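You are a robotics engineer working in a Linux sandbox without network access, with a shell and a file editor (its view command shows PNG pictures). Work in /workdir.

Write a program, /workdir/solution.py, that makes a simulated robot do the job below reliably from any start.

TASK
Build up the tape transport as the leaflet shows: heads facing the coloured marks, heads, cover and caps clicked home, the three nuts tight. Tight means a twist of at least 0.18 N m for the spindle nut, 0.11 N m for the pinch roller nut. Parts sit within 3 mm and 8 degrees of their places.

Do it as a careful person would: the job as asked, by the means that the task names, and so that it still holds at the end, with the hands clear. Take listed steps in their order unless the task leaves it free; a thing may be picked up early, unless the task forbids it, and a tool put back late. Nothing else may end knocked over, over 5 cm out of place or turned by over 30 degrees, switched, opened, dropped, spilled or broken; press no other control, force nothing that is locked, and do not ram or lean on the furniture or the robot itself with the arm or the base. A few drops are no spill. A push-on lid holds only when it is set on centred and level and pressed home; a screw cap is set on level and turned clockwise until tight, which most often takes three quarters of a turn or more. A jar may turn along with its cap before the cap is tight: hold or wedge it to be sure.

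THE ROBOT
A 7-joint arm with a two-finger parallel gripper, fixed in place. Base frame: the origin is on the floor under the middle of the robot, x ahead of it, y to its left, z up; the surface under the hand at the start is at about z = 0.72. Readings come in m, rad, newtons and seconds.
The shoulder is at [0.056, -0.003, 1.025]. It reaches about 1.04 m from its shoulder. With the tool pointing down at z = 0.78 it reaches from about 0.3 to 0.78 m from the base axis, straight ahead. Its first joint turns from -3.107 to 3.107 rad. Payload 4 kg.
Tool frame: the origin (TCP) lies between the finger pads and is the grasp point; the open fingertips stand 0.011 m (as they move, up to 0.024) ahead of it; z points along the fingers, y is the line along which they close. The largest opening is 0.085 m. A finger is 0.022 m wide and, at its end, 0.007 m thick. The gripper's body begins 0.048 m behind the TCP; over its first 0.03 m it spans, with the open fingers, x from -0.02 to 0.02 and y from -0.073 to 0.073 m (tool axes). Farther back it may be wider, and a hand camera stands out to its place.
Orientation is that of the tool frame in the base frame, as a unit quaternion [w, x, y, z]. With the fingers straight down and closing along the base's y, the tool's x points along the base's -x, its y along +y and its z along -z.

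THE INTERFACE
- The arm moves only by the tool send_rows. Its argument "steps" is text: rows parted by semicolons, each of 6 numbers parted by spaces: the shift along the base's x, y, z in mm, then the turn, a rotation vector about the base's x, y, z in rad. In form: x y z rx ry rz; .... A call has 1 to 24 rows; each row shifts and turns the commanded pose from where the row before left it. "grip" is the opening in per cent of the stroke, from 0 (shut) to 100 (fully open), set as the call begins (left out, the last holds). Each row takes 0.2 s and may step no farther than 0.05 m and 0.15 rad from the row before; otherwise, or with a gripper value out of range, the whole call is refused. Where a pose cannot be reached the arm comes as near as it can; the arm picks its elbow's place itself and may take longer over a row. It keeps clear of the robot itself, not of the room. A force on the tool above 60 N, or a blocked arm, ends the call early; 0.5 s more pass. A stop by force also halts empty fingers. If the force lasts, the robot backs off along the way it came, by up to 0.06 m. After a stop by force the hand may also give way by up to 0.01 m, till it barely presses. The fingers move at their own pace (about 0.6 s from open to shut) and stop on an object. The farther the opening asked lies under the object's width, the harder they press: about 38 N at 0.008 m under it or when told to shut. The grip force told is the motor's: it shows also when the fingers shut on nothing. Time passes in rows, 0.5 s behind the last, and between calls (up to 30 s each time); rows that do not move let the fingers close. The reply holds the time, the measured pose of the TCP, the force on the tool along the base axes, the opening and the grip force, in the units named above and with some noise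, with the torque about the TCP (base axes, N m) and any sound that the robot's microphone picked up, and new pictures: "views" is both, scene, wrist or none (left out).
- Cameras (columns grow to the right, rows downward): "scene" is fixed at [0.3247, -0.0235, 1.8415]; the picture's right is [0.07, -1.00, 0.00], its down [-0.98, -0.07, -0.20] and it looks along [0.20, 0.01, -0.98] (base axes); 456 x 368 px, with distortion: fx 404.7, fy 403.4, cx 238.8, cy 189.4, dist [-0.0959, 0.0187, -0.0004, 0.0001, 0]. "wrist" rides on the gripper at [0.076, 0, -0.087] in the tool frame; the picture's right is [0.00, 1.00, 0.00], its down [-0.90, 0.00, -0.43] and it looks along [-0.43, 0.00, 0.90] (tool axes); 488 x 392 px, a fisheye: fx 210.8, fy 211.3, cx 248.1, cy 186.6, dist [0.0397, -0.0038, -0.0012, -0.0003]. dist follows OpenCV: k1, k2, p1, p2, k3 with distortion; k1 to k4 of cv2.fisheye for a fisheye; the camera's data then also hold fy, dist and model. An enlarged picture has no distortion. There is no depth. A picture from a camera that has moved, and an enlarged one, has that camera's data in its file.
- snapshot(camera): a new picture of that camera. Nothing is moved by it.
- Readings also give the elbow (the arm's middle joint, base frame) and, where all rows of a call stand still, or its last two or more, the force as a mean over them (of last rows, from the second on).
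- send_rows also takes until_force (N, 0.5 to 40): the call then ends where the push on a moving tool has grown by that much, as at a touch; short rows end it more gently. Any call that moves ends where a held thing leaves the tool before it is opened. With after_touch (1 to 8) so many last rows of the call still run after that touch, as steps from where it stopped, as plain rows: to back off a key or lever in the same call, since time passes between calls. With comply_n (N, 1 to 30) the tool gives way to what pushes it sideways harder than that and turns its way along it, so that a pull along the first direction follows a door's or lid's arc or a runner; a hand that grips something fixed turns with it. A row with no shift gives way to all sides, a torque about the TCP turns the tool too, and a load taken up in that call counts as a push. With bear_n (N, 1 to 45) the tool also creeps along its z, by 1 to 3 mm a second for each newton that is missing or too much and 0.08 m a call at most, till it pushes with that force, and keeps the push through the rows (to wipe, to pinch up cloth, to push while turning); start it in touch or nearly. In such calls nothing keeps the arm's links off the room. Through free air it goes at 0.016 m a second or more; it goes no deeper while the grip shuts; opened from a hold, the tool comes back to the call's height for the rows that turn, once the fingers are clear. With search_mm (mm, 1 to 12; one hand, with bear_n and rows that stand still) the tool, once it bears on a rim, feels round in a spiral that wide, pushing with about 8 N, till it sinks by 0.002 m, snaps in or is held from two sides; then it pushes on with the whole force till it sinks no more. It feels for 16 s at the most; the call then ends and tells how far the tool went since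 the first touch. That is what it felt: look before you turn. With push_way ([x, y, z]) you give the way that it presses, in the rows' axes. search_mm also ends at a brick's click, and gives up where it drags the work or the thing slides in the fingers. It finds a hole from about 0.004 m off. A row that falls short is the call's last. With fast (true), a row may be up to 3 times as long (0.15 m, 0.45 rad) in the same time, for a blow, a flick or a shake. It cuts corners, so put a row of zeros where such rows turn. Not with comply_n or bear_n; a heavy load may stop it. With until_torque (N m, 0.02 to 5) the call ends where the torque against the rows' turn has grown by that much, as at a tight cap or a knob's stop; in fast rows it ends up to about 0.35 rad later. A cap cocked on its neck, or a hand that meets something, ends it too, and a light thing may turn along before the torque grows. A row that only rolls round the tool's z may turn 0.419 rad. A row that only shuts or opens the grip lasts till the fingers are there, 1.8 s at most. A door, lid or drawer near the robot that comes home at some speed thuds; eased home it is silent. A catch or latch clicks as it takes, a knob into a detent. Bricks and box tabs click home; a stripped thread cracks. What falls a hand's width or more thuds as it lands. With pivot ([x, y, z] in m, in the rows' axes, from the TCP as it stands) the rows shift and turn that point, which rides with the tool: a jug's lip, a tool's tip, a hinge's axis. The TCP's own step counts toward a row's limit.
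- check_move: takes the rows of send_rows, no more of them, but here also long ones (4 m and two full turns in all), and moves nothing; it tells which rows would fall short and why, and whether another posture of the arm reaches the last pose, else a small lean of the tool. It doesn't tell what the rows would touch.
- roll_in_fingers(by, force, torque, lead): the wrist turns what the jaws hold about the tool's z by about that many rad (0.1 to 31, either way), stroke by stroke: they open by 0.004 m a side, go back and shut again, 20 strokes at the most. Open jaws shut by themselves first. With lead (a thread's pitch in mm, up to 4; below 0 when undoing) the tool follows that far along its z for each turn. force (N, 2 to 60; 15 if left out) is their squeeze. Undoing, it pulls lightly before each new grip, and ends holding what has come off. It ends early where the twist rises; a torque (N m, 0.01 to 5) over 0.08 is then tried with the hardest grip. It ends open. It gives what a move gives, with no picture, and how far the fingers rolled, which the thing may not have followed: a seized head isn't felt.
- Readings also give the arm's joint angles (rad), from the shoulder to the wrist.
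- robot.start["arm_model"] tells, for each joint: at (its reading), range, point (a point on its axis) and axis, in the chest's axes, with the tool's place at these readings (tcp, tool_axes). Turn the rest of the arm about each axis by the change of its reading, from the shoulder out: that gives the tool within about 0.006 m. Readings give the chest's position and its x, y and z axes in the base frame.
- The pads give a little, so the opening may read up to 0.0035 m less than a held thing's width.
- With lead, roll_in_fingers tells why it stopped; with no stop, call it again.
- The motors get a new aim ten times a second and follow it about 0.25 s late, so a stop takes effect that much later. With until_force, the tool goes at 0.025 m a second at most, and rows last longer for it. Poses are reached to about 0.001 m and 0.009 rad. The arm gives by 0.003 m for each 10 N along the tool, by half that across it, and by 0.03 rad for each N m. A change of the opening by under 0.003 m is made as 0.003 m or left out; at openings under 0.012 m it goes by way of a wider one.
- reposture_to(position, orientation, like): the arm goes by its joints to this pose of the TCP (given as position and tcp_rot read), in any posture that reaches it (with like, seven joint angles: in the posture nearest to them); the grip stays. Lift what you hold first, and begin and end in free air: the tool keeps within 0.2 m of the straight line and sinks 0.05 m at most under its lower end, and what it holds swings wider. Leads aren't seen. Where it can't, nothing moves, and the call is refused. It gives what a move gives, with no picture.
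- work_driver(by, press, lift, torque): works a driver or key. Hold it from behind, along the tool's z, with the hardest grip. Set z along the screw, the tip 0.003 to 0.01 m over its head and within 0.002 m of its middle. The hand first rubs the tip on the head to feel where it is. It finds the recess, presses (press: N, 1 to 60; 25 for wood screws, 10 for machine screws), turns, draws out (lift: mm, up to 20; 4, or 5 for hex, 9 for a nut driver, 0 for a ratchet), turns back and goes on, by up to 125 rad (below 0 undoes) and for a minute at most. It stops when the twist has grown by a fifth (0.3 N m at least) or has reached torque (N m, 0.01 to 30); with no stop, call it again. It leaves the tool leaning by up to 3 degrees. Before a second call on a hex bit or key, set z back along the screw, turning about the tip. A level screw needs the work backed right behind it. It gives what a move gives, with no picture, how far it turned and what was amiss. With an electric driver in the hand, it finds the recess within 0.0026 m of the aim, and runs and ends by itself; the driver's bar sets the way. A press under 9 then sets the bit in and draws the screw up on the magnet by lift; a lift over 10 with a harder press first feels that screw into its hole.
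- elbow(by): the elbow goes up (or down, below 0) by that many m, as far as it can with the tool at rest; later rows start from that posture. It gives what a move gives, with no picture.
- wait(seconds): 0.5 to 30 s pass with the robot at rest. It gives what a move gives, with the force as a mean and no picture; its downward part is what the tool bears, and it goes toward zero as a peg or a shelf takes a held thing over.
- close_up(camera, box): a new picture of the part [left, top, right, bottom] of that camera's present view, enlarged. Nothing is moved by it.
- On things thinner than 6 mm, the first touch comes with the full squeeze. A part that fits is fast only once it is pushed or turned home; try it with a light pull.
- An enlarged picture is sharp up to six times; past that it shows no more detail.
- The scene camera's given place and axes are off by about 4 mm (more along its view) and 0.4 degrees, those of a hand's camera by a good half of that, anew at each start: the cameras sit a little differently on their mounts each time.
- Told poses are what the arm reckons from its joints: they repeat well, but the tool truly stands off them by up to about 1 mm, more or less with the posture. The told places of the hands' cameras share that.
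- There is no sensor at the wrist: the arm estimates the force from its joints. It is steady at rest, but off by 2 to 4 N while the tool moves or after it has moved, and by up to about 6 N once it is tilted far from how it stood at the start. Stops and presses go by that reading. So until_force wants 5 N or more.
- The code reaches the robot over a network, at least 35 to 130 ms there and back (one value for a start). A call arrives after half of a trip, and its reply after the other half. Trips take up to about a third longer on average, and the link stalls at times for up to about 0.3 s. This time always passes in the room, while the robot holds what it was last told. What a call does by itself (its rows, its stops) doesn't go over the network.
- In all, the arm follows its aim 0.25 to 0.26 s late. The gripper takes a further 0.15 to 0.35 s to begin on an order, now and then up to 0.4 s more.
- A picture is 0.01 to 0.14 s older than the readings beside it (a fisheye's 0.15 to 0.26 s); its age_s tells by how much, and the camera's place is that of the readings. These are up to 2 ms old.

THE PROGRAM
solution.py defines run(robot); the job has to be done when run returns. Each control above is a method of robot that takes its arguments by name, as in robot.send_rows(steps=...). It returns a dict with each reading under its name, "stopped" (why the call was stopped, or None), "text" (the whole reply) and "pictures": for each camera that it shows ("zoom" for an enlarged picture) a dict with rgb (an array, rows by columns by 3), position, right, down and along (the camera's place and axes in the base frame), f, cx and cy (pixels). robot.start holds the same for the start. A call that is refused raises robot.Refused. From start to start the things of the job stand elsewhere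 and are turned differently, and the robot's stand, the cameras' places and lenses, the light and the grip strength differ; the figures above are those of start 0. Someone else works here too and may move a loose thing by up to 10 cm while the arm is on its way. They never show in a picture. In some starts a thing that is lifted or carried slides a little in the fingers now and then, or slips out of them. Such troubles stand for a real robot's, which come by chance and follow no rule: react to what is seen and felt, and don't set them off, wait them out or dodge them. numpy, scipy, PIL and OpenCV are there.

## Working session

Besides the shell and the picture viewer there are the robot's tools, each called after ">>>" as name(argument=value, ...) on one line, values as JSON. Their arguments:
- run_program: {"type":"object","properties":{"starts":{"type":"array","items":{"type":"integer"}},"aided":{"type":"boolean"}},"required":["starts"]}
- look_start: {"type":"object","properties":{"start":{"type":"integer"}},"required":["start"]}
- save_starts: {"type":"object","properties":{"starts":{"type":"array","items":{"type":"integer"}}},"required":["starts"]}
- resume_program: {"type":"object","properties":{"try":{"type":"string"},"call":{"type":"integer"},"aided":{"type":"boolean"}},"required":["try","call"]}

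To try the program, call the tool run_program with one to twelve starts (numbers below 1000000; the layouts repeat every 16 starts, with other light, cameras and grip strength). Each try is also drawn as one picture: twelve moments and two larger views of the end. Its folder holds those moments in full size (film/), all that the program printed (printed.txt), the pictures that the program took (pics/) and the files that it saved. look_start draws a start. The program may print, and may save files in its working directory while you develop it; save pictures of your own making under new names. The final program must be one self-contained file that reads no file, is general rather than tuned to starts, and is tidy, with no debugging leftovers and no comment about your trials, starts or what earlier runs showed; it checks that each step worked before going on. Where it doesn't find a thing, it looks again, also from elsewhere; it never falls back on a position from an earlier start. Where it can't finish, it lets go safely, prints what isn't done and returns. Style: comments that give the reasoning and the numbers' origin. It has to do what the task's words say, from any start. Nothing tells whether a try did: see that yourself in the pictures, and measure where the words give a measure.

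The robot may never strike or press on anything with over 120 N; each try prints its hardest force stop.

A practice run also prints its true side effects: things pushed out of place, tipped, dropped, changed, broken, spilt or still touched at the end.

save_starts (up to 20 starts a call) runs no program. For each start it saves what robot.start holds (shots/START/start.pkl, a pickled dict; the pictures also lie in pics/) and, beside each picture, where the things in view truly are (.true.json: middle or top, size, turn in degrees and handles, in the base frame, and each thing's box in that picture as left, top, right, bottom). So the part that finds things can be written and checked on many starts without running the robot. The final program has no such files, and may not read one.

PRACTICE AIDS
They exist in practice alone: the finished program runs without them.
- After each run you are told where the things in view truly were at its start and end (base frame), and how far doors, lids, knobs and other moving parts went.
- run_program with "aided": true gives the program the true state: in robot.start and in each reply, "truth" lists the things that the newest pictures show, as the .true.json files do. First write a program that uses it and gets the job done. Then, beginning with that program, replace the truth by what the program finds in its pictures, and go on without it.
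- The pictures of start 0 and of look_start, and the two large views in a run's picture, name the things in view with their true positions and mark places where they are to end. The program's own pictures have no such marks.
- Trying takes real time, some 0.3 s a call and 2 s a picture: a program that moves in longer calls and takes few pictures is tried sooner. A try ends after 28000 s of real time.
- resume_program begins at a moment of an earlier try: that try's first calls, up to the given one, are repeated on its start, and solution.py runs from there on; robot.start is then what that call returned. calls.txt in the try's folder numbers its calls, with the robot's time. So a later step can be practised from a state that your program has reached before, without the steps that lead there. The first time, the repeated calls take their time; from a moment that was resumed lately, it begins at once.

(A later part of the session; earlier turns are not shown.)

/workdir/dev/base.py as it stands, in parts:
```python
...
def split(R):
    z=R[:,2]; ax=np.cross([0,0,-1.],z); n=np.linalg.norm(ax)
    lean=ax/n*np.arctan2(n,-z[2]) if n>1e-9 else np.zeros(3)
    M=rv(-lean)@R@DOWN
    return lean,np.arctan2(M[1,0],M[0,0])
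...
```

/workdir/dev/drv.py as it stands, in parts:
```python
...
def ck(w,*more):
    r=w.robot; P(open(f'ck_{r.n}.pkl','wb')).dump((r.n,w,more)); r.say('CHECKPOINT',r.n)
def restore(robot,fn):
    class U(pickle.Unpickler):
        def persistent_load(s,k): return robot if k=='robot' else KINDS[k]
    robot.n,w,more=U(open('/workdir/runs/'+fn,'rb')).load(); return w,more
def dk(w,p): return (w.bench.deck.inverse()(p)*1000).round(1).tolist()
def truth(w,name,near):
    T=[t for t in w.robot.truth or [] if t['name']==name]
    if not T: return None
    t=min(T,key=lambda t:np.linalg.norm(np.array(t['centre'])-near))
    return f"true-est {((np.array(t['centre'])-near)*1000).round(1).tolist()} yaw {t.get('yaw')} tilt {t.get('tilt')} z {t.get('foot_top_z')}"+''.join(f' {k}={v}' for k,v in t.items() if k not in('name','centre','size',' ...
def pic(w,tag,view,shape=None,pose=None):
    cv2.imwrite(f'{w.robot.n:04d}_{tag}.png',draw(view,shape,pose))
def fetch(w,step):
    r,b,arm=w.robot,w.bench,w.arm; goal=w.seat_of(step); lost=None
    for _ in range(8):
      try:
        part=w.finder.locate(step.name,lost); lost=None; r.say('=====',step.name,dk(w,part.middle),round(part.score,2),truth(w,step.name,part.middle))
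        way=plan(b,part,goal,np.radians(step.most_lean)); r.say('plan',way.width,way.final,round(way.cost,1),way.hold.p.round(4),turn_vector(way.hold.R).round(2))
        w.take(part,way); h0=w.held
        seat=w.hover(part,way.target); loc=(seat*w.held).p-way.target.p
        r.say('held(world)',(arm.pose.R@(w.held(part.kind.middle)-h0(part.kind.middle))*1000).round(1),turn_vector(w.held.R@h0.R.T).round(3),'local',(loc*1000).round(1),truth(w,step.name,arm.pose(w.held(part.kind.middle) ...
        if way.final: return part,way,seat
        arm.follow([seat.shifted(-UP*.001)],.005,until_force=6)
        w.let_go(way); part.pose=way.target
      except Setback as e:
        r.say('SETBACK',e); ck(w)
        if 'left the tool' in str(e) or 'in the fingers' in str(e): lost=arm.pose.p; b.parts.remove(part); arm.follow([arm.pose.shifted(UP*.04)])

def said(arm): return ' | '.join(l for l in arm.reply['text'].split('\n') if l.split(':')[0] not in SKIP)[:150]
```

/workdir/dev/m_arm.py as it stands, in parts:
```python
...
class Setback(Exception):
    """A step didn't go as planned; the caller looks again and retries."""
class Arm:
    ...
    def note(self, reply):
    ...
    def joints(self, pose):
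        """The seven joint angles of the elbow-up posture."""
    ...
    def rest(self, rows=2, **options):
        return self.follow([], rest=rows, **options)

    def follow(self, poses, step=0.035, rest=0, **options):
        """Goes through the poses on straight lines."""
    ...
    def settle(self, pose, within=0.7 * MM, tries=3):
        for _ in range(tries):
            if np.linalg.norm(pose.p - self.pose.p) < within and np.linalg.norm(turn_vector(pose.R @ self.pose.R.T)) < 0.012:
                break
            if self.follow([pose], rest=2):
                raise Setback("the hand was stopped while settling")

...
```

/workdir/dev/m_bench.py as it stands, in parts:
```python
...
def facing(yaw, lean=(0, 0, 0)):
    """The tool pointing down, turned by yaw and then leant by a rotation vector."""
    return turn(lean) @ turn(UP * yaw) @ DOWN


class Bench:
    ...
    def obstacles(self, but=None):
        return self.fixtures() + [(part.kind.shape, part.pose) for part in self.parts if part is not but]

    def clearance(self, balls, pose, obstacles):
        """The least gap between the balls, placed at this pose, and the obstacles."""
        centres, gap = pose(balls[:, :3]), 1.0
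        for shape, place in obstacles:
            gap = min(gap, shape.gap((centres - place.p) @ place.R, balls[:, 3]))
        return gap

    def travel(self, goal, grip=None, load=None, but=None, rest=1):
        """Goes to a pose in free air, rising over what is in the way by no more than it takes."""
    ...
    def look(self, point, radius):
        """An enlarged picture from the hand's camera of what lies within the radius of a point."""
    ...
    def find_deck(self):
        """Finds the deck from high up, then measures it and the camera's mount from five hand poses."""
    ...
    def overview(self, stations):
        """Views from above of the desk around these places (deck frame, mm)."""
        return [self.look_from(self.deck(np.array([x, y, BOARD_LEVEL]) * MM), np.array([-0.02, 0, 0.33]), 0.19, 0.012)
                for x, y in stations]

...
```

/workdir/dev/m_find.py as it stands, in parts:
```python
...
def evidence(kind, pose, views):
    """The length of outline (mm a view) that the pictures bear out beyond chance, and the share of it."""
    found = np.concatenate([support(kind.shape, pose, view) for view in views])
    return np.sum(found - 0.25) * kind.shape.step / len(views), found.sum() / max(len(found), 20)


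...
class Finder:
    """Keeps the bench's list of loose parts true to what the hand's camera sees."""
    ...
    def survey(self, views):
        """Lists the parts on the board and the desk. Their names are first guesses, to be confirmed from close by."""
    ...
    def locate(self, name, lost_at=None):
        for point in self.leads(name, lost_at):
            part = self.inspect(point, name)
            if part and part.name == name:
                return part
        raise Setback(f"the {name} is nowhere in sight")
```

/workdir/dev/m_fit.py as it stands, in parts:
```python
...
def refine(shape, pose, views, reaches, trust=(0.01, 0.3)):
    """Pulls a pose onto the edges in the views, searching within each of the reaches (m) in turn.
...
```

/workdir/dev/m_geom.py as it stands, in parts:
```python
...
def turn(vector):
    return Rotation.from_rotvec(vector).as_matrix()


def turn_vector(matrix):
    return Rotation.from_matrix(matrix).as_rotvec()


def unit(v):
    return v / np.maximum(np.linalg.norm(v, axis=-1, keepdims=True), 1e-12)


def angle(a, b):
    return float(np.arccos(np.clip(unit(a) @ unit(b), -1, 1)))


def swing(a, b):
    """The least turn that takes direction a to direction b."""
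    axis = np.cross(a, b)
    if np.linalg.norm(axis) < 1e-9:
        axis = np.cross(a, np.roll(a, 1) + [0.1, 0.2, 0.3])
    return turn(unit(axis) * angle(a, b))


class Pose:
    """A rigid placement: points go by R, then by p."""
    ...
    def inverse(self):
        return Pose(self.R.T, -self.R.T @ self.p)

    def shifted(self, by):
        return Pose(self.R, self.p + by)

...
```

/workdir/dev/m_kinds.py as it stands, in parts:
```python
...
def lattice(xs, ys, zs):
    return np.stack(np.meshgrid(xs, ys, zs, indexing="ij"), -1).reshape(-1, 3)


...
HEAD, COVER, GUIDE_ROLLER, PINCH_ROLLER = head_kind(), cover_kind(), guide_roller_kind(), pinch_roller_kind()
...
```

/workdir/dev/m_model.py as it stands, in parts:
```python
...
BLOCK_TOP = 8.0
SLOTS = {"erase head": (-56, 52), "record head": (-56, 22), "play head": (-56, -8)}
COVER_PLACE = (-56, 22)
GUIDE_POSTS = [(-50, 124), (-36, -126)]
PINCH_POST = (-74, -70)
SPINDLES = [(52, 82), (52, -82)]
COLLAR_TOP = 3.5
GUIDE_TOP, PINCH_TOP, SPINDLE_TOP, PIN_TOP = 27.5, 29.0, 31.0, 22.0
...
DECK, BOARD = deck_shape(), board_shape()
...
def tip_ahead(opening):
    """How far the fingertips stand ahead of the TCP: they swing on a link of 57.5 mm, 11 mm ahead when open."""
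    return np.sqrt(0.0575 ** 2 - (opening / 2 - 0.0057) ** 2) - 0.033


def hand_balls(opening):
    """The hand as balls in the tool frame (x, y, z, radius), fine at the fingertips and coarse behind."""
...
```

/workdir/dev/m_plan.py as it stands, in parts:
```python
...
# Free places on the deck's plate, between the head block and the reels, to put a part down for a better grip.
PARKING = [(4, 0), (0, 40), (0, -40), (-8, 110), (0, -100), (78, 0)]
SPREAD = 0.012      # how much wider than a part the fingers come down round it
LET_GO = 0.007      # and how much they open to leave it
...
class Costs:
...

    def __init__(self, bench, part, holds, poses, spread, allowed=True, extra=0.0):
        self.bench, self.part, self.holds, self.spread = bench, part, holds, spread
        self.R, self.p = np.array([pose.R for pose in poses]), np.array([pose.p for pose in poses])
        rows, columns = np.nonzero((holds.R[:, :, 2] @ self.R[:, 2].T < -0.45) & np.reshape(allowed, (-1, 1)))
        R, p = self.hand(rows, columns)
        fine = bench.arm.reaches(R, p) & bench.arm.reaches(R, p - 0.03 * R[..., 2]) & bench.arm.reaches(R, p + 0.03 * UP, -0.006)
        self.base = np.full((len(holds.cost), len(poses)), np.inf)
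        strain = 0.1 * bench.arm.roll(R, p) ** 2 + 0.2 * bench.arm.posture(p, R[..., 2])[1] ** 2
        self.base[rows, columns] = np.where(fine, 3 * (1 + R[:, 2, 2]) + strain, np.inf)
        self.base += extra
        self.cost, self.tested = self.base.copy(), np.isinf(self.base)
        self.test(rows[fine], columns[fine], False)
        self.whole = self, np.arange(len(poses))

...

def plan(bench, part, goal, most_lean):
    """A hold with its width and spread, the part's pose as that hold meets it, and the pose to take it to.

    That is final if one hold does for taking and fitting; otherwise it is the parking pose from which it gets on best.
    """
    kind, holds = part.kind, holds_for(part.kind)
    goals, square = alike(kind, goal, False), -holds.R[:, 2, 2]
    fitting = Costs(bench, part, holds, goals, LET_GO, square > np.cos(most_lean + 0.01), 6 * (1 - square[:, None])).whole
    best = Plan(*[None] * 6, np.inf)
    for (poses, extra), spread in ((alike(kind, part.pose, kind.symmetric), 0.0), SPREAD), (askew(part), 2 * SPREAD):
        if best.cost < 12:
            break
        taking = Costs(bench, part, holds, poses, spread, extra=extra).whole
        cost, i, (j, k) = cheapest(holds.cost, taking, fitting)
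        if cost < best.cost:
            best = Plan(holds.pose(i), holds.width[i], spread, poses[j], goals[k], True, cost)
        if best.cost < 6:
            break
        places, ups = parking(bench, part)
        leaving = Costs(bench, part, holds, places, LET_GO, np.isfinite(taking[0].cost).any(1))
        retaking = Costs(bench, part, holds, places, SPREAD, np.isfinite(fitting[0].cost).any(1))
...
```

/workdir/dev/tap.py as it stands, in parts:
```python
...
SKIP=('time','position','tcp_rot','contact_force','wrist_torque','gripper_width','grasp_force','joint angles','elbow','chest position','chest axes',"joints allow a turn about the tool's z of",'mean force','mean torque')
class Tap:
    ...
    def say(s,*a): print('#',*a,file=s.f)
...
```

```bash
cd /workdir/dev
python - <<'E'
s=open('m_model.py').read()
s=s.replace("COLLAR_TOP = 3.5","COLLAR_TOP = 4.0")
open('m_model.py','w').write(s)
s=open('m_plan.py').read()
s=s.replace("PARKING = [(4, 0), (0, 40), (0, -40), (-8, 110), (0, -100), (78, 0)]","PARKING = [(18, 0), (70, 0), (0, 45), (0, -45), (-5, 115), (5, -105)]")
s=s.replace("def __init__(self, bench, part, holds, poses, spread, allowed=True, extra=0.0):","def __init__(self, bench, part, holds, poses, spread, allowed=True, extra=0.0, shunned=()):")
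s=s.replace("""        self.base[rows, columns] = np.where(fine""","""        for failed in shunned:
            strain += 4 * (np.abs(R[..., 1] @ failed.R[:, 1]) > 0.9) * (R[..., 2] @ failed.z > 0.97)
        self.base[rows, columns] = np.where(fine""")
s=s.replace("def plan(bench, part, goal, most_lean):","def plan(bench, part, goal, most_lean, shunned=()):")
s=s.replace("spread, extra=extra).whole","spread, extra=extra, shunned=shunned).whole")
s=s.replace("""from which it gets on best.
    \"\"\"""","""from which it gets on best.
    Grasps like the shunned ones, which have failed, cost more.
    \"\"\"""")
open('m_plan.py','w').write(s)
E
cat > m_work.py <<'E'
from m_plan import *


# ---------------------------------------------------------------- taking, carrying and fitting

# The leaflet's steps. Levels are those of the part's underside over the plate (mm): where it ends up, and where it would
# stand on the rim if it missed. A nut has its thread's pitch (mm) and the twist that the task calls tight (N m).
Step = collections.namedtuple("Step", "name place seat rim most_lean clicks pitch tight", defaults=(False, 0, 0))
ROLLER_TOP = COLLAR_TOP + 16

JOB = ([Step(name, at, BLOCK_TOP, BLOCK_TOP + 6.9, 42, True) for name, at in SLOTS.items()]
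       + [Step("head cover", COVER_PLACE, BLOCK_TOP, PIN_TOP, 20, True),
          Step("pinch roller", PINCH_POST, COLLAR_TOP, PINCH_TOP, 20)]
       + [Step("guide roller", at, COLLAR_TOP, GUIDE_TOP, 20) for at in GUIDE_POSTS]
       + [Step("pinch roller nut", PINCH_POST, ROLLER_TOP, PINCH_TOP, 10, pitch=1.0, tight=0.11)]
       + [Step("roller cap", at, ROLLER_TOP, GUIDE_TOP, 10, True) for at in GUIDE_POSTS]
       + [Step("reel table", at, COLLAR_TOP, SPINDLE_TOP, 20) for at in SPINDLES]
       + [Step("spindle nut", at, ROLLER_TOP, SPINDLE_TOP, 10, pitch=1.25, tight=0.18) for at in SPINDLES])

FREE_TURNS = 6          # a nut set on its post rests on the thread's start, this many turns above its seat
TOUCH = 8               # N; the arm's force reading wanders by up to 4 N as it moves
STAND_OFF = 0.03
FINE = np.array([2.5, 2, 1.5, 1, 0.7]) * MM


class Worker:
    def __init__(self, robot):
        self.robot, self.bench = robot, Bench(robot)
        self.arm, self.finder = self.bench.arm, Finder(self.bench)
        self.part = None      # the part last gripped, while its whereabouts depend on the hand
        self.held = None      # its pose in the tool frame
        self.shunned = []

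    def goal(self, step):
        return self.bench.deck * Pose(p=np.array([*step.place, step.seat]) * MM)

    def sighted(self, part, pose):
        """Looks from where the hand is for the part at this pose: the share of its outline that shows, and how far off it is."""
        kind, middle = part.kind, pose(part.kind.middle)
        view = self.bench.look(middle, kind.radius + 0.012)
        view.screens += self.bench.obstacles(but=part)[2:]
        seen = refine(kind.shape, pose, [view], FINE, (0.001, 0.02))
        # One view tells little along its line of sight.
        off, sight = seen(kind.middle) - middle, unit(middle - view.camera.p)
        return evidence(kind, seen, [view])[1], off - sight * (off @ sight)

    # -- taking

    def take(self, part, way):
        bench, arm = self.bench, self.arm
        grasp = way.met * way.hold
        bench.travel(grasp.shifted(-STAND_OFF * grasp.z), way.width + way.spread, rest=2)
        share, off = self.sighted(part, part.pose)
        if share < 0.3:
            raise Setback(f"the {part.name} isn't where it was")
        grasp = grasp.shifted(off)
        self.shunned.append(grasp)
        arm.settle(grasp.shifted(-STAND_OFF * grasp.z))
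        if arm.follow([grasp], 0.005, until_force=TOUCH + 1) and (grasp.p - arm.pose.p) @ grasp.z > 2 * MM:
            raise Setback(f"the fingers met something on their way to the {part.name}")
        arm.settle(grasp, tries=1)
        arm.rest(1, grip=0)
        # The pads give, so the opening reads up to 3.5 mm under the width.
        if not -4 * MM < arm.opening - way.width < 2 * MM:
            arm.rest(1, grip=max(arm.opening + LET_GO, way.width + way.spread))
            raise Setback(f"what the fingers shut on hasn't the width of the {part.name}")
        self.shunned.pop()
        self.part, self.held = part, arm.pose.inverse() * way.met.shifted(off)
        self.held.p[1] = way.hold.inverse().p[1]
        if arm.follow([arm.pose.shifted(UP * STAND_OFF)], 0.008):
            raise Setback(f"the {part.name} didn't come up")

    def load(self):
        points = self.held(self.part.kind.shape.points[::4])
        return np.c_[points, np.full(len(points), 2 * MM)]

    def measure_hold(self):
        """Fits the held part in the tool frame. It can slide and pivot in the pads' plane, so fits start from all over that."""
        kind, before = self.part.kind, self.held
        view = self.bench.look(self.arm.pose(before(kind.middle)), kind.radius + 0.015)
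        view.camera, view.screens = view.tool.inverse() * view.camera, [(view.screens[0][0], Pose())]
        fits = []
        for x, z, tilt in lattice((-4, -2, 0, 2, 4), (0, 4), (-0.2, 0, 0.2)):
            R = turn(Y * tilt) @ before.R
            pose = Pose(R, before(kind.middle) + np.array([x, 0, z]) * MM - R @ kind.middle)
            pose = refine(kind.shape, pose, [view], FINE, (0.002, 0.0005, 0.0007, 0.03, 0.07, 0.03))
            length, share = evidence(kind, pose, [view])
            moved = np.linalg.norm(pose(kind.middle) - before(kind.middle)) + 0.015 * angle(pose.z, before.z)
            fits.append((length * np.exp(-moved / 0.04), share, pose))
        _, share, self.held = max(fits, key=lambda fit: fit[0])
        return share

    def hover(self, target):
        """Brings the held part over its target, clear of all on the deck, and gives the target as the arm reckons here.

        That reckoning is off by up to a millimetre, which varies with the posture, so the deck is measured anew.
        """
        bench, part = self.bench, self.part
        lowest = target(part.kind.shape.points)[:, 2].min() - bench.deck.p[2]
        bench.travel(target.shifted(UP * (0.04 - lowest)) * self.held.inverse(), load=self.load(), but=part, rest=3)
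        share = self.measure_hold()
        view = bench.look(target.p, 0.075)
        view.screens += [(other.kind.shape, view.tool * self.held if other is part else other.pose) for other in bench.parts]
        here = refine(DECK, bench.deck, [view], FINE, (0.001, 0.001, 0.0004, 0.001, 0.001, 0.002))
        return here * bench.deck.inverse() * target, share

    def let_go(self):
        arm = self.arm
        arm.rest(1, grip=arm.opening + LET_GO + MM)
        self.held = None
        arm.follow([arm.pose.shifted(-STAND_OFF * arm.pose.z)], 0.01, rest=2)

    def park(self, target):
        """Puts the held part down on the plate, to be measured and taken anew."""
        arm, part = self.arm, self.part
        self.hover(target)
        down = (target * self.held.inverse()).shifted(-UP * 0.004)
        arm.follow([down.shifted(UP * 0.02)], 0.01)
        arm.follow([down], 0.004, until_force=TOUCH - 2)
        self.check_hold()
        self.let_go()
        part.pose, self.part = target, None

    def check_hold(self):
        if self.arm.opening < 0.01:
            raise Setback(f"the {self.part.name} slipped out of the fingers")

    # -- fitting

    def bear(self, force, rows=8, **options):
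        self.arm.rest(rows, bear_n=force, push_way=[0, 0, -1], **options)

    def clicked(self):
        return "snap" in self.arm.heard or "click" in self.arm.heard

    def insert(self, step, target):
        """Lowers the held part onto its post or into its slot, and tells whether it went in."""
        arm = self.arm
        target, share = self.hover(target)
        seated = target * self.held.inverse()
        if share < 0.35 or not self.usable(seated, step):
            raise Setback(f"the {step.name} has shifted too far in the fingers")

        def height():
            return (arm.pose.p - seated.p)[2] / MM - FREE_TURNS * step.pitch

        arm.settle(Pose(seated.R, np.r_[seated.p[:2], arm.pose.p[2]]))
        arm.heard = ""
        arm.follow([seated.shifted(-UP * 0.003)], 0.004, until_force=TOUCH)
        self.check_hold()
        if step.clicks:
            # At 15 N a head has sunk 2 mm into its slot. Feeling round would cock it, so that is kept for a true miss.
            touched = height()
            self.bear(15)
            if not self.clicked() and height() > max((step.rim - step.seat) / 2, touched - 1.2):
                self.bear(20, 2, search_mm=4)
            if not self.clicked():
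                self.bear(23)      # beyond this the part slides in the fingers
            went_in = self.clicked() or height() < (step.rim - step.seat) / 2
            self.bear(6, 5)
        else:
            if height() > 1.5:
                self.bear(10, 2, search_mm=4)
            went_in = height() < 2.5
        self.check_hold()
        return went_in

    def usable(self, seated, step):
        """Whether the hand can be at this pose, now that the hold has been measured."""
        gap = self.bench.clearance(hand_balls(self.arm.opening + LET_GO), seated.shifted(UP * FREE_TURNS * step.pitch * MM),
                                   self.bench.obstacles(but=self.part))
        return gap > 0 and angle(seated.z, self.arm.pose.z) < 0.3

    def upright(self, tips, opening, roll):
        """The tool pointing straight down with its fingertips at a place and its last joint at this angle."""
        return Pose(facing(np.arctan2(tips[1], tips[0]) + np.pi + roll), tips + UP * tip_ahead(opening))

    def press(self, part):
        """Presses a part home with the shut fingertips, which can push harder than a grip holds; a long part at its ends too."""
        arm, top = self.arm, part.kind.shape.points[:, 2].max()
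        for y in (0, 0.04, -0.04) if part.kind is COVER else (0,):
            on_top = self.upright(part.pose([0, y, top]), 0, 0)
            self.bench.travel(on_top.shifted(UP * 0.015), 0)
            arm.follow([on_top.shifted(-UP * 0.003)], 0.004, until_force=TOUCH)
            self.bear(36, 10)
            home = (arm.pose.p - on_top.p)[2] < 1.2 * MM
            self.bear(6, 5)
            arm.follow([on_top.shifted(UP * 0.02)], 0.01)
            if self.clicked():
                return True
        return home

    def tighten(self, step, part):
        """Runs a nut down and tightens it to 1.6 times what is asked, as the twist is only estimated from the joints."""
        arm, bench = self.arm, self.bench
        width, left = 2 * part.kind.shape.barrels[0][2], FREE_TURNS * step.pitch * MM
        # The fingertips grip the upper 9 mm of the nut. A stroke takes the last joint back by 2.6 rad.
        seated = self.upright(part.pose.p + UP * 0.004, width, 1.3)
        bench.travel(seated.shifted(UP * (left + 0.02)), width + SPREAD, rest=2)
        seated = seated.shifted(self.sighted(part, part.pose.shifted(UP * left))[1] * [1, 1, 0])
        if arm.follow([seated.shifted(UP * left)], 0.004, until_force=TOUCH + 1):
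            return False
        stops = 0
        for _ in range(8):
            arm.settle(Pose(swing(arm.pose.z, -UP) @ arm.pose.R, seated.p + UP * left), tries=2)
            reply = arm.note(self.robot.roll_in_fingers(by=16, lead=step.pitch, torque=1.6 * step.tight))
            left = max(0.0, left - reply["fingers rolled"] / (2 * np.pi) * step.pitch * MM)
            # Tight is when the twist is reached again with hardly any more turning.
            stops = stops + 1 if "torque asked for" in (reply["stopped"] or "") else 0
            if stops > 1 and reply["fingers rolled"] < 0.3:
                break
        arm.follow([arm.pose.shifted(UP * STAND_OFF)], 0.01, rest=2)
        return stops > 1

    def sits(self, part, raised=0.0):
        share, off = self.sighted(part, part.pose.shifted(UP * raised))
        return share > 0.3 and np.linalg.norm(off) < 2.2 * MM

    def fit(self, step, target):
        arm, part = self.arm, self.part
        for _ in range(3):
            if self.insert(step, target):
                break
            arm.follow([arm.pose.shifted(UP * 0.02)], 0.005)
        else:
            raise Setback(f"the {step.name} doesn't go in")
        self.let_go()
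        part.pose, self.part = target, None
        if not self.sits(part, FREE_TURNS * step.pitch * MM):
            raise Setback(f"the {step.name} doesn't sit in its place")
        if step.clicks and not self.clicked() and not self.press(part):
            raise Setback(f"the {step.name} doesn't click home")
        if step.pitch and not (self.tighten(step, part) and self.sits(part)):
            raise Setback(f"the {step.name} doesn't come tight on its seat")
        part.fitted = True

    # -- the job

    def recover(self):
        """Frees the hand after a setback, and tells above which place a part was lost, if one was."""
        arm, bench, part = self.arm, self.bench, self.part
        if part and arm.opening > 0.01:
            now = arm.pose * self.held
            for x, y in PARKING:
                place = bench.deck(np.array([x, y, 0]) * MM)
                if all(np.linalg.norm((other.middle - place)[:2]) > 0.035 for other in bench.parts if other is not part):
                    break
            target = now.shifted(place - np.r_[now(part.kind.middle)[:2], now(part.kind.shape.points)[:, 2].min()])
            arm.follow([arm.pose.shifted(UP * STAND_OFF)], 0.005)
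            try:
                self.park(target)
                return None
            except Setback:
                if arm.opening > 0.01:
                    raise
        lost_at = arm.pose(UP * tip_ahead(0)) if part else None
        if part:
            bench.parts.remove(part)
        self.part = self.held = None
        arm.follow([arm.pose.shifted(-STAND_OFF * arm.pose.z)], 0.01)
        return lost_at

    def do(self, step):
        """Carries out one step; each round takes the part one move further, or recovers from what went wrong."""
        lost_at, self.shunned = None, []
        for _ in range(14):
            part = self.finder.locate(step.name, lost_at)
            lost_at = None
            try:
                way = plan(self.bench, part, self.goal(step), np.radians(step.most_lean), self.shunned)
                self.take(part, way)
                if way.final:
                    return self.fit(step, way.target)
                self.park(way.target)
            except Setback as setback:
                print(f"{setback}; looking again")
                lost_at = self.recover()
        raise Setback(f"the {step.name} couldn't be fitted")
E
python - <<'E'
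s=open('drv.py').read()
s=s[:s.index("def fetch(")]+'''
def said(arm): return ' | '.join(l for l in arm.reply['text'].split('\\n') if l.split(':')[0] not in SKIP)[:150]
import m_work,m_find,time
def wrap(cls,name,after,before=None):
    f=getattr(cls,name)
    def g(s,*a,**k):
        x=before(s,*a) if before else None
        o=f(s,*a,**k); after(s,o,x,*a); return o
    setattr(cls,name,g)
def r1(v,k=1000): return np.round(np.array(v)*k,1).tolist()
W=[None]
def instrument():
    def a_loc(f,p,_,*a): w=W[0]; w.robot.say('=====',p.name,dk(w,p.middle),'up',p.pose.R[2].round(2),round(p.score,2),truth(w,p.name,p.middle))
    wrap(Finder,'locate',a_loc)
    def b_take(w,part,way): g=way.met*way.hold; w.robot.say(f'plan w{way.width*1000:.0f} sp{way.spread*1000:.0f} final={way.final} cost {way.cost:.1f} lean {np.degrees(angle(g.z,-UP)):.0f}/{np.degrees(angle(way.hold.z,-UP)):.0f}',r1(way.hold.p))
    wrap(Worker,'take',lambda *a:0,b_take)
    def b_look(b,*a): return 0
    def a_look(b,v,*a): b.lastview=copy.copy(v); b.lastview.screens=list(v.screens)
    wrap(Bench,'look',a_look)
    def a_sight(w,o,_,part,pose): w.robot.say('sighted',part.name,round(o[0],2),r1(o[1]),truth(w,part.name,pose(part.kind.middle))); pic(w,'sight',w.bench.lastview,part.kind.shape,pose)
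    wrap(Worker,'sighted',a_sight)
    def a_hold(w,o,h0):
        K=w.part.kind; v=w.bench.lastview
        w.robot.say('held',round(o,2),'tool',r1(w.held(K.middle)-h0(K.middle)),turn_vector(w.held.R@h0.R.T).round(2),'world',r1(v.tool.R@(w.held(K.middle)-h0(K.middle))),truth(w,w.part.name,v.tool(w.held(K.middle))))
        pic(w,'held',v,K.shape,v.tool*w.held); v.tensors={}; pickle.dump((w.part.name,v,h0,w.held,[t for t in w.robot.truth or [] if t['name']==w.part.name]),open(f'held_{w.robot.n}.pkl','wb'))
    wrap(Worker,'measure_hold',a_hold,lambda w:w.held)
    def a_hov(w,o,_,t): w.seated=o[0]*w.held.inverse(); w.robot.say('local',r1(o[0].p-t.p))
    wrap(Worker,'hover',a_hov)
    def st(w): return r1(w.arm.pose.p-w.seated.p)
    wrap(Worker,'bear',lambda w,o,x,f,*a:w.robot.say('bear',f,x,'->',st(w),w.arm.force.round(0),said(w.arm)[:110]),lambda w,*a:st(w))
    wrap(Worker,'insert',lambda w,o,*a:w.robot.say('insert',o,st(w)))
    wrap(Worker,'press',lambda w,o,*a:w.robot.say('PRESS',o))
    wrap(Worker,'recover',lambda w,o,x:w.robot.say('RECOVERED',None if o is None else dk(w,o)),lambda w:w.robot.say('SETBACK',sys.exc_info()[1],'|',said(w.arm)))
def job(robot,steps=None,fn=None,nuts=True):
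    r=Tap(robot); instrument()
    if not nuts: Worker.tighten=lambda *a:True; f=Worker.sits; Worker.sits=lambda w,p,raised=None:f(w,p,raised or 0) if raised is not None else True
    if fn: w,(k0,)=restore(r,fn); W[0]=w; w.arm.note(robot.start)
    else:
        w=W[0]=Worker(r); k0=0; w.bench.find_deck(); w.finder.survey(w.bench.overview(STATIONS))
        r.say('survey',[(p.name,round(float(p.score),2)) for p in w.bench.parts],len(w.finder.doubtful))
    for k,step in enumerate(JOB):
        if k<k0 or (steps and k not in steps): continue
        w.bench.lastview=None; ck(w,k); w.do(step)
    r.say('DONE',round(time.time()-r.t0)); return w
'''
open('drv.py','w').write(s)
E
cat > ../solution.py <<'E'
import sys; sys.path.insert(0,'/workdir/dev')
from drv import *
def run(robot):
    job(robot,nuts=False)
E
grep -o "fingers rolled[^|]*" ../runs/020_start7/log.txt | head -1
```

```text
fingers rolled: 15.882 
```

>>> run_program(starts=[0,1], aided=true)

```text
start 0: the program ran to its end; ended at 995 s after 611 calls; force stops 0; side effects: none; picture: runs/021_start0/film.png
truly, at the start (base frame, m): reel table middle [0.648, 0.327, 0.74], turned 32.0 degrees; guide roller middle [0.678, -0.303, 0.74], turned -179.0 degrees; reel table middle [0.596, 0.435, 0.736], turned -166.0 degrees; guide roller middle [0.816, -0.245, 0.74], turned -68.0 degrees; pinch roller middle [0.646, -0.252, 0.74], turned -8.0 degrees; erase head middle [0.67, -0.162, 0.741], turned -79.0 degrees; record head middle [0.498, -0.351, 0.729], turned -98.0 degrees; play head middle [0.809, -0.046, 0.741], turned -101.0 degrees; head cover middle [0.742, 0.408, 0.745], turned -109.0 degrees; spindle nut middle [0.543, 0.248, 0.738], turned 127.0 degrees; roller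 cap middle [0.505, -0.151, 0.738], turned 51.0 degrees; spindle nut middle [0.422, 0.38, 0.727], turned -29.0 degrees; roller cap middle [0.43, -0.213, 0.726], turned 91.0 degrees; pinch roller nut middle [0.53, -0.311, 0.738], turned 88.0 degrees; red synthesiser plug middle [0.541, -0.364, 0.727], turned -90.0 degrees; red synthesiser plug middle [0.541, -0.406, 0.727], turned -90.0 degrees
truly, at the end (base frame, m): reel table middle [0.676, 0.121, 0.784], turned 16.0 degrees; guide roller middle [0.587, -0.087, 0.784], turned -119.0 degrees; reel table middle [0.676, -0.043, 0.784], turned 100.0 degrees; guide roller middle [0.573, 0.163, 0.784], turned -35.0 degrees; pinch roller middle [0.549, -0.03, 0.784], turned 50.0 degrees; head cover middle [0.567, 0.062, 0.795], turned -90.0 degrees; spindle nut middle [0.675, -0.042, 0.806], turned 89.0 degrees; roller cap middle [0.587, -0.086, 0.798], turned 9.0 degrees; spindle nut middle [0.675, 0.121, 0.806], turned -64.0 degrees; roller cap middle [0.573, 0.164, 0.798], turned 133.0 degrees; pinch roller nut middle [0.549, -0.03, 0.805], turned 113.0 degrees; tape transport middle [0.623, 0.04, 0.767], turned -90.0 degrees; brown work board middle [0.663, 0.04, 0.731], turned -90.0 degrees; tape transport leaflet middle [0.936, 0.04, 0.853], turned -90.0 degrees; red synthesiser lead middle [0.68, -0.384, 0.723]; red synthesiser plug middle [0.541, -0.364, 0.727], turned -89.0 degrees
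the hand didn't arrive (stopped in row 16: the held thing left the tool; the commanded pose is now the measured one); looking again
what the fingers shut on hasn't the width of the guide roller; looking again

start 1: the program ran to its end; ended at 900 s after 539 calls; force stops 0; side effects: none; picture: runs/021_start1/film.png
truly, at the start (base frame, m): reel table middle [0.734, 0.038, 0.74], turned 130.0 degrees; guide roller middle [0.603, -0.37, 0.74], turned -90.0 degrees; reel table middle [0.59, 0.108, 0.74], turned -48.0 degrees; guide roller middle [0.491, -0.55, 0.741], turned 60.0 degrees; pinch roller middle [0.765, -0.549, 0.736], turned 13.0 degrees; erase head middle [0.644, -0.359, 0.741], turned -166.0 degrees; record head middle [0.578, -0.549, 0.736], turned -90.0 degrees; play head middle [0.732, -0.364, 0.741], turned -155.0 degrees; head cover middle [0.73, 0.156, 0.746], turned -9.0 degrees; spindle nut middle [0.445, 0.08, 0.734], turned 74.0 degrees; roller cap middle [0.457, -0.367, 0.738], turned 7.0 degrees; spindle nut middle [0.482, 0.175, 0.738], turned -160.0 degrees; roller cap middle [0.529, -0.405, 0.738], turned -110.0 degrees; pinch roller nut middle [0.482, -0.493, 0.738], turned 106.0 degrees; tape transport middle [0.573, -0.16, 0.767], turned -90.0 degrees; brown work board middle [0.613, -0.16, 0.731], turned -90.0 degrees
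truly, at the end (base frame, m): reel table middle [0.625, -0.243, 0.784], turned 76.0 degrees; guide roller middle [0.537, -0.286, 0.784], turned -76.0 degrees; reel table middle [0.625, -0.079, 0.784], turned -65.0 degrees; guide roller middle [0.523, -0.037, 0.784], turned 87.0 degrees; pinch roller middle [0.499, -0.23, 0.784], turned 20.0 degrees; head cover middle [0.517, -0.138, 0.795], turned -90.0 degrees; spindle nut middle [0.625, -0.078, 0.806], turned 55.0 degrees; roller cap middle [0.537, -0.286, 0.798], turned 28.0 degrees; spindle nut middle [0.625, -0.242, 0.806], turned 159.0 degrees; roller cap middle [0.523, -0.036, 0.798], turned -76.0 degrees; pinch roller nut middle [0.499, -0.23, 0.805], turned 137.0 degrees; tape transport middle [0.573, -0.16, 0.767], turned -90.0 degrees; brown work board middle [0.613, -0.16, 0.731], turned -90.0 degrees; tape transport leaflet middle [0.886, -0.16, 0.853], turned -90.0 degrees; red synthesiser lead middle [0.629, -0.585, 0.723]; red synthesiser plug middle [0.491, -0.564, 0.727], turned -90.0 degrees
what the fingers shut on hasn't the width of the erase head; looking again
what the fingers shut on hasn't the width of the erase head; looking again
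the hand didn't arrive (stopped in row 11: the held thing left the tool; the commanded pose is now the measured one); looking again
the hand didn't arrive (stopped in row 3: the held thing left the tool; the commanded pose is now the measured one); looking again
```

```bash
cd /workdir; grep "^#" runs/021_start0/log.txt | grep -v "CHECKP" | cut -c1-170 | sed -E 's/ z \[[0-9., ]*\]//; s/true-est/T/'
```

```text
# survey [('head cover', 0.51), ('reel table', 0.47), ('pinch roller', 0.67), ('guide roller', 0.66), ('guide roller', 0.67), ('pinch roller nut', 0.74), ('spindle nut', 
# ===== erase head [47.6, -202.5, -32.1] up [-0.01 -1.   -0.07] 0.57 T [-0.3, 0.9, 0.4] yaw -79.0 tilt 90
# plan w23 sp12 final=False cost 8.0 lean 1/95 [-0.5, -23.1, 9.0]
# sighted erase head 0.77 [-0.5, 0.3, 0.2] T [-0.3, 0.9, 0.4] yaw -79.0 tilt 90
# held 0.72 tool [-1.2, -0.2, 0.1] [-0.02  0.01  0.  ] world [0.2, 1.2, 0.0] T [-0.4, -0.6, 0.2] yaw -87.0 tilt 86
# local [-0.0, 0.2, -0.4]
# ===== erase head [17.2, -1.2, 7.9] up [-0.07 -1.   -0.01] 0.58 T [0.7, 0.6, 0.4] yaw -131.0 tilt 90
# plan w23 sp12 final=False cost 7.8 lean 4/90 [-0.5, -23.2, 11.0]
# sighted erase head 0.76 [0.3, -0.2, 0.1] T [0.7, 0.6, 0.4] yaw -131.0 tilt 90
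# held 0.73 tool [-0.6, -0.2, 0.7] [-0.04  0.01  0.01] world [-0.2, -0.6, -0.7] T [-0.1, 1.6, 1.5] yaw 177.0 tilt 90
# local [0.2, -0.2, -0.4]
# ===== erase head [18.7, 0.8, 8.4] up [-0. -1. -0.] 0.6 T [-0.8, 0.6, -0.1] yaw -131.0 tilt 90
# plan w23 sp12 final=True cost 5.3 lean 60/30 [-0.5, -14.2, 29.6]
# sighted erase head 0.79 [0.0, 0.3, -0.2] T [-0.8, 0.6, -0.1] yaw -131.0 tilt 90
# held 0.59 tool [-1.1, -0.1, 6.9] [-0.02 -0.24  0.02] world [0.1, 4.4, -5.4] T [-0.0, 0.9, -1.6] yaw -91.0 tilt 15
# local [-0.1, -0.0, 0.1]
# bear 15 [0.1, -0.5, 7.0] -> [0.3, -0.8, 4.3] [-1. -1. 12.] 
# bear 23 [0.3, -0.8, 4.3] -> [0.0, -0.6, -0.7] [-3. -1. 20.] heard: snap
# bear 6 [0.0, -0.6, -0.7] -> [-0.1, -0.5, -0.6] [1. 0. 8.] 
# insert True [-0.1, -0.5, -0.6]
# sighted erase head 0.9 [-0.4, -0.1, -0.1] T [0.3, 0.3, -1.2] yaw -91.0 tilt 0
# ===== record head [-124.6, -390.4, -42.9] up [-0. -1. -0.] 0.67 T [0.2, -0.5, -0.8] yaw -98.0 tilt 90
# plan w29 sp12 final=False cost 9.4 lean 0/90 [-0.0, -19.8, 7.5]
# sighted record head 0.89 [0.1, -0.1, -0.0] T [0.2, -0.5, -0.8] yaw -98.0 tilt 90
# held 0.7 tool [-0.4, -0.2, 0.9] [0.01 0.11 0.  ] world [-0.4, 0.2, -0.9] T [0.6, 0.5, -0.1] yaw 152.0 tilt 90
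# local [-0.1, 0.1, -0.1]
# ===== record head [17.5, -1.2, 8.4] up [-0. -1.  0.] 0.54 T [0.4, 0.6, -0.1] yaw -113.0 tilt 90
# plan w23 sp12 final=True cost 5.4 lean 60/30 [-0.5, -14.2, 29.6]
# sighted record head 0.85 [0.7, -0.0, 0.0] T [0.4, 0.6, -0.1] yaw -113.0 tilt 90
# held 0.75 tool [-0.8, -0.2, 1.1] [-0.02 -0.02 -0.02] world [0.2, 1.2, -0.5] T [-0.2, -0.8, 0.1] yaw -90.0 tilt 0
# local [0.0, -0.3, 0.2]
# bear 15 [-0.5, 0.0, 6.2] -> [-0.2, -0.1, 6.0] [-3. -1. 13.] 
# bear 20 [-0.2, -0.1, 6.0] -> [-1.3, 1.7, 3.3] [ 1.  0. 10.] the tool went since the first touch: [-0.0011, 0.0017, -0.0029]
# bear 23 [-1.3, 1.7, 3.3] -> [-0.9, 1.3, -1.5] [-1.  1. 19.] heard: snap
# bear 6 [-0.9, 1.3, -1.5] -> [-0.9, 1.6, -1.4] [2. 2. 8.] 
# insert True [-0.9, 1.6, -1.4]
# sighted record head 0.85 [-0.5, -0.1, -0.2] T [-0.6, 0.3, -0.2] yaw -93.0 tilt 2
# ===== play head [186.1, -85.4, -32.5] up [-0.02 -1.    0.  ] 0.54 T [-0.0, 0.1, 0.8] yaw -101.0 tilt 90
# plan w23 sp12 final=False cost 8.0 lean 10/100 [-0.5, -21.9, 7.1]
# sighted play head 0.81 [-0.6, 0.3, 0.2] T [-0.0, 0.1, 0.8] yaw -101.0 tilt 90
# SETBACK the hand didn't arrive (stopped in row 16: the held thing left the tool; the commanded pose is now the measured one) | stopped in row 16: the held thing left th
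# RECOVERED [27.4, -1.6, 44.3]
# ===== play head [47.8, -15.2, 8.4] up [-0. -1.  0.] 0.6 T [-0.8, -0.3, -0.1] yaw -39.0 tilt 90
# plan w23 sp12 final=False cost 7.6 lean 0/90 [-0.5, -23.2, 11.0]
# sighted play head 0.78 [-0.6, -0.1, 0.2] T [-0.8, -0.3, -0.1] yaw -39.0 tilt 90
# held 0.74 tool [-1.6, -0.3, 2.8] [ 0.   -0.02 -0.  ] world [-0.3, -1.6, -2.8] T [-0.5, 2.9, 2.2] yaw -88.0 tilt 90
# local [0.1, -0.3, -0.5]
# ===== play head [18.5, 2.3, 8.5] up [-0. -1.  0.] 0.57 T [0.5, 0.1, -0.1] yaw -133.0 tilt 90
# plan w23 sp12 final=True cost 5.3 lean 60/30 [-0.5, -14.2, 29.6]
# sighted play head 0.79 [-0.0, -0.2, 0.1] T [0.5, 0.1, -0.1] yaw -133.0 tilt 90
# held 0.77 tool [-3.0, -0.0, 2.5] [-0.02 -0.02 -0.01] world [-0.0, 3.9, -0.7] T [0.1, -3.2, 1.1] yaw -90.0 tilt 0
# local [-0.1, -0.3, -0.0]
# bear 15 [0.0, 0.3, 5.4] -> [0.2, 0.2, 5.3] [-2. -2. 13.] 
# bear 20 [0.2, 0.2, 5.3] -> [-0.5, 4.0, -1.8] [ 0. -1. 10.] the tool went since the first touch: [-0.0008, 0.0037, -0.0071] | heard: snap | stopped in row 2: it sank and
# bear 6 [-0.5, 4.0, -1.8] -> [-0.5, 3.9, -1.9] [1. 1. 5.] 
# insert True [-0.5, 3.9, -1.9]
# sighted play head 0.9 [-0.4, 0.1, 0.2] T [-0.6, 0.3, -0.2] yaw -91.0 tilt 1
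# ===== head cover [117.7, 369.5, -27.3] up [ 0.22 -0.12  0.97] 0.6 T [0.6, -0.9, -0.4] yaw -109.0 tilt 14
# plan w38 sp12 final=True cost 1.0 lean 15/15 [0.0, -4.6, 40.8]
# sighted head cover 0.58 [0.4, 0.5, -0.2] T [0.6, -0.9, -0.4] yaw -109.0 tilt 14
# held 0.71 tool [-1.1, -0.1, 0.2] [-0.01 -0.01 -0.  ] world [-0.1, -1.0, -0.5] T [-0.2, 0.4, 0.2] yaw -90.0 tilt 0
# local [-0.1, -0.3, 0.1]
# bear 15 [0.0, 0.1, 1.2] -> [0.4, 0.5, 0.4] [-4.  1. 13.] 
# bear 23 [0.4, 0.5, 0.4] -> [-0.3, 0.2, -1.1] [-6.  1. 21.] heard: snap
# bear 6 [-0.3, 0.2, -1.1] -> [-0.3, 0.2, -1.1] [-2.  1.  8.] 
# insert True [-0.3, 0.2, -1.1]
# sighted head cover 0.81 [0.1, -0.3, 0.1] T [-0.1, 0.3, -0.2] yaw -90.0 tilt 0
# ===== pinch roller [23.9, -292.1, -33.2] up [0. 0. 1.] 0.69 T [-0.4, 0.5, 0.5] yaw -8.0 tilt 0
# plan w34 sp12 final=True cost 0.8 lean 0/0 [0.0, 0.0, 28.9]
# sighted pinch roller 0.85 [-0.7, 0.4, 0.4] T [-0.4, 0.5, 0.5] yaw -8.0 tilt 0
# held 0.78 tool [-1.3, -0.2, 1.0] [-0.02  0.04 -0.  ] world [-1.2, -0.7, -1.0] T [1.6, 0.8, 1.6] yaw 50.0 tilt 1
# local [-0.1, 0.1, -0.1]
# insert True [-0.7, -0.5, -1.1]
# sighted pinch roller 0.85 [0.4, -0.5, -0.0] T [0.0, 0.3, -0.5] yaw 50.0 tilt 0
# ===== guide roller [193.4, -284.5, -31.9] up [-0.  0.  1.] 0.73 T [0.1, 0.2, -0.8] yaw -68.0 tilt 0
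# plan w25 sp12 final=True cost 1.3 lean 15/15 [6.0, 0.0, 30.3]
# sighted guide roller 0.83 [-0.1, -0.1, 0.0] T [0.1, 0.2, -0.8] yaw -68.0 tilt 0
# held 0.69 tool [-0.5, -0.3, 0.3] [-0.01  0.03 -0.  ] world [-0.5, 0.1, -0.4] T [0.0, 0.7, -0.3] yaw -35.0 tilt 0
# local [-0.4, -0.1, -0.2]
# insert True [-0.4, 0.4, -0.0]
# sighted guide roller 0.86 [-0.2, -0.4, 0.1] T [-0.3, -0.7, -0.7] yaw -35.0 tilt 0
# ===== guide roller [55.6, -342.9, -31.9] up [-0.  0.  1.] 0.73 T [-0.0, 0.4, -0.7] yaw -179.0 tilt 0
# plan w25 sp12 final=True cost 0.5 lean 0/0 [0.0, 0.0, 29.1]
# sighted guide roller 0.82 [0.1, 0.0, -0.0] T [-0.0, 0.4, -0.7] yaw -179.0 tilt 0
# SETBACK what the fingers shut on hasn't the width of the guide roller | 
# RECOVERED None
# ===== guide roller [1.6, -314.9, -30.9] up [-0. -0.  1.] 0.71 T [-0.1, 0.3, -1.8] yaw -174.0 tilt 0
# plan w25 sp12 final=True cost 0.5 lean 0/0 [0.0, 0.0, 28.1]
# sighted guide roller 0.83 [0.3, -0.3, -0.2] T [-0.1, 0.3, -1.8] yaw -174.0 tilt 0
# held 0.66 tool [-1.0, -0.2, 0.8] [-0.    0.01  0.  ] world [-1.0, 0.2, -0.8] T [-0.6, 0.4, -0.6] yaw -119.0 tilt 0
# local [0.3, 0.1, 0.0]
# insert True [-0.2, 0.3, 0.1]
# sighted guide roller 0.83 [-0.0, -0.5, 0.0] T [0.2, -0.7, -0.7] yaw -119.0 tilt 0
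# ===== pinch roller nut [-92.3, -351.1, -33.5] up [ 0. -0.  1.] 0.81 T [-0.1, 0.4, -1.2] yaw 88.0 tilt 0
# plan w23 sp12 final=True cost 0.7 lean 0/0 [0.0, 0.0, 28.7]
# sighted pinch roller nut 0.85 [0.4, 0.3, -0.1] T [-0.1, 0.4, -1.2] yaw 88.0 tilt 0
# held 0.91 tool [-1.4, -0.2, 0.8] [-0.01  0.01  0.  ] world [-1.4, 0.3, -0.8] T [1.1, -0.2, 0.2] yaw 115.0 tilt 0
# local [0.1, 0.0, 0.0]
# insert True [-0.2, 0.5, 5.7]
# sighted pinch roller nut 0.85 [0.1, -0.0, -0.0] T [0.1, 0.3, -0.2] yaw 113.0 tilt 0
# ===== roller cap [-192.4, -253.4, -45.6] up [-0. -0.  1.] 0.71 T [-0.2, 0.5, -1.1] yaw 91.0 tilt 0
# plan w18 sp12 final=True cost 1.0 lean 0/0 [0.0, 0.0, 28.7]
# sighted roller cap 0.91 [-0.0, 0.0, 0.0] T [-0.2, 0.5, -1.1] yaw 91.0 tilt 0
# held 0.84 tool [-1.2, -0.2, 1.0] [-0.01 -0.01 -0.  ] world [-1.3, -0.1, -1.0] T [1.2, -0.0, 0.0] yaw 133.0 tilt 0
# local [-0.3, -0.1, -0.3]
# bear 15 [-0.2, -0.1, 7.1] -> [-0.9, 0.5, -0.1] [-3. -1. 11.] heard: snap
# bear 6 [-0.9, 0.5, -0.1] -> [-0.8, 0.5, -0.1] [-1. -0.  7.] 
# insert True [-0.8, 0.5, -0.1]
# sighted roller cap 0.83 [-0.7, 0.4, 0.3] T [-0.3, 0.3, -0.7] yaw 133.0 tilt 0
# ===== roller cap [-117.6, -191.1, -33.7] up [ 0.01 -0.    1.  ] 0.85 T [-0.1, 0.3, -1.0] yaw 51.0 tilt 0
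# plan w18 sp12 final=True cost 1.1 lean 0/0 [0.0, 0.0, 28.7]
# sighted roller cap 0.86 [-0.0, 0.0, -0.0] T [-0.1, 0.3, -1.0] yaw 51.0 tilt 0
# held 0.82 tool [-0.4, -0.2, 0.6] [-0.   -0.02 -0.  ] world [-0.4, 0.3, -0.6] T [0.8, -0.3, -0.6] yaw 9.0 tilt 1
# local [0.2, -0.2, 0.3]
# bear 15 [-0.7, 0.1, 6.8] -> [-0.5, 1.0, -0.7] [-4.  3. 11.] heard: snap
# bear 6 [-0.5, 1.0, -0.7] -> [-0.5, 1.0, -0.7] [-1.  2.  7.] 
# insert True [-0.5, 1.0, -0.7]
# sighted roller cap 0.82 [-0.1, 0.3, 0.1] T [0.1, 0.3, -0.7] yaw 9.0 tilt 0
# ===== reel table [24.8, 286.7, -32.1] up [-0. -0.  1.] 0.54 T [-0.3, 0.7, -0.5] yaw 32.0 tilt 0
# plan w54 sp12 final=True cost 0.7 lean 0/0 [0.0, 0.0, 23.4]
# sighted reel table 0.7 [-0.4, 0.3, 0.1] T [-0.3, 0.7, -0.5] yaw 32.0 tilt 0
# held 0.66 tool [-0.6, -0.1, 1.1] [-0.   -0.03  0.  ] world [-0.6, 0.0, -1.1] T [0.7, 0.0, 0.2] yaw 15.0 tilt 0
# local [-0.4, 0.1, -0.0]
# insert True [-0.3, 0.3, -1.0]
# sighted reel table 0.66 [0.3, -0.2, -0.1] T [0.8, 0.5, -0.7] yaw 16.0 tilt 0
# ===== reel table [-27.5, 395.3, -36.9] up [-0.03 -0.3   0.95] 0.55 T [-0.2, 0.1, 0.2] yaw -166.0 tilt 18
# plan w54 sp12 final=True cost 1.0 lean 4/15 [0.6, 0.0, 22.9]
# sighted reel table 0.63 [-0.1, -0.0, 0.0] T [-0.2, 0.1, 0.2] yaw -166.0 tilt 18
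# held 0.65 tool [-0.3, -0.3, 0.7] [ 0. -0.  0.] world [-0.1, 0.3, -0.7] T [0.6, -0.2, 0.7] yaw 98.0 tilt 2
# local [0.1, 0.4, -0.2]
# insert True [0.6, 0.3, -1.1]
# sighted reel table 0.62 [-0.1, 0.0, 0.0] T [1.1, 0.5, -0.7] yaw 100.0 tilt 0
# ===== spindle nut [-201.8, 339.8, -46.1] up [-0.  0.  1.] 0.7 T [0.2, 0.2, 0.5] yaw -29.0 tilt 0
# plan w28 sp12 final=True cost 0.8 lean 0/0 [0.0, 0.0, 28.4]
# sighted spindle nut 0.89 [0.0, -0.0, 0.0] T [0.2, 0.2, 0.5] yaw -29.0 tilt 0
# held 0.76 tool [-0.4, -0.2, -0.1] [-0.    0.02  0.  ] world [-0.4, 0.1, 0.1] T [0.7, -0.0, -0.0] yaw -60.0 tilt 0
# local [-0.3, -0.0, -0.0]
# bear 10 [0.5, 0.8, 9.8] -> [-0.7, 0.3, 7.4] [0. 2. 8.] the tool went since the first touch: [-0.0011, -0.0001, 0.0003] | stopped in row 2: it sank and bears again, o
# insert True [-0.7, 0.3, 7.4]
# sighted spindle nut 0.81 [-0.1, -0.1, 0.1] T [-0.2, -0.5, -0.7] yaw -64.0 tilt 0
# ===== spindle nut [-80.4, 207.6, -32.4] up [-0. -0.  1.] 0.78 T [-0.0, 0.7, -2.2] yaw 127.0 tilt 0
# plan w28 sp12 final=True cost 0.6 lean 0/0 [0.0, 0.0, 28.4]
# sighted spindle nut 0.9 [0.4, 0.4, -0.3] T [-0.0, 0.7, -2.2] yaw 127.0 tilt 0
# held 0.81 tool [-0.4, -0.2, 0.8] [-0.01  0.02  0.  ] world [-0.3, 0.2, -0.8] T [-0.2, 0.1, -0.0] yaw 90.0 tilt 0
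# local [0.2, 0.2, -0.3]
# insert True [-0.3, 0.4, 7.6]
# sighted spindle nut 0.84 [0.3, -0.1, -0.2] T [0.1, 0.5, -0.7] yaw 89.0 tilt 0
# DONE 820
```

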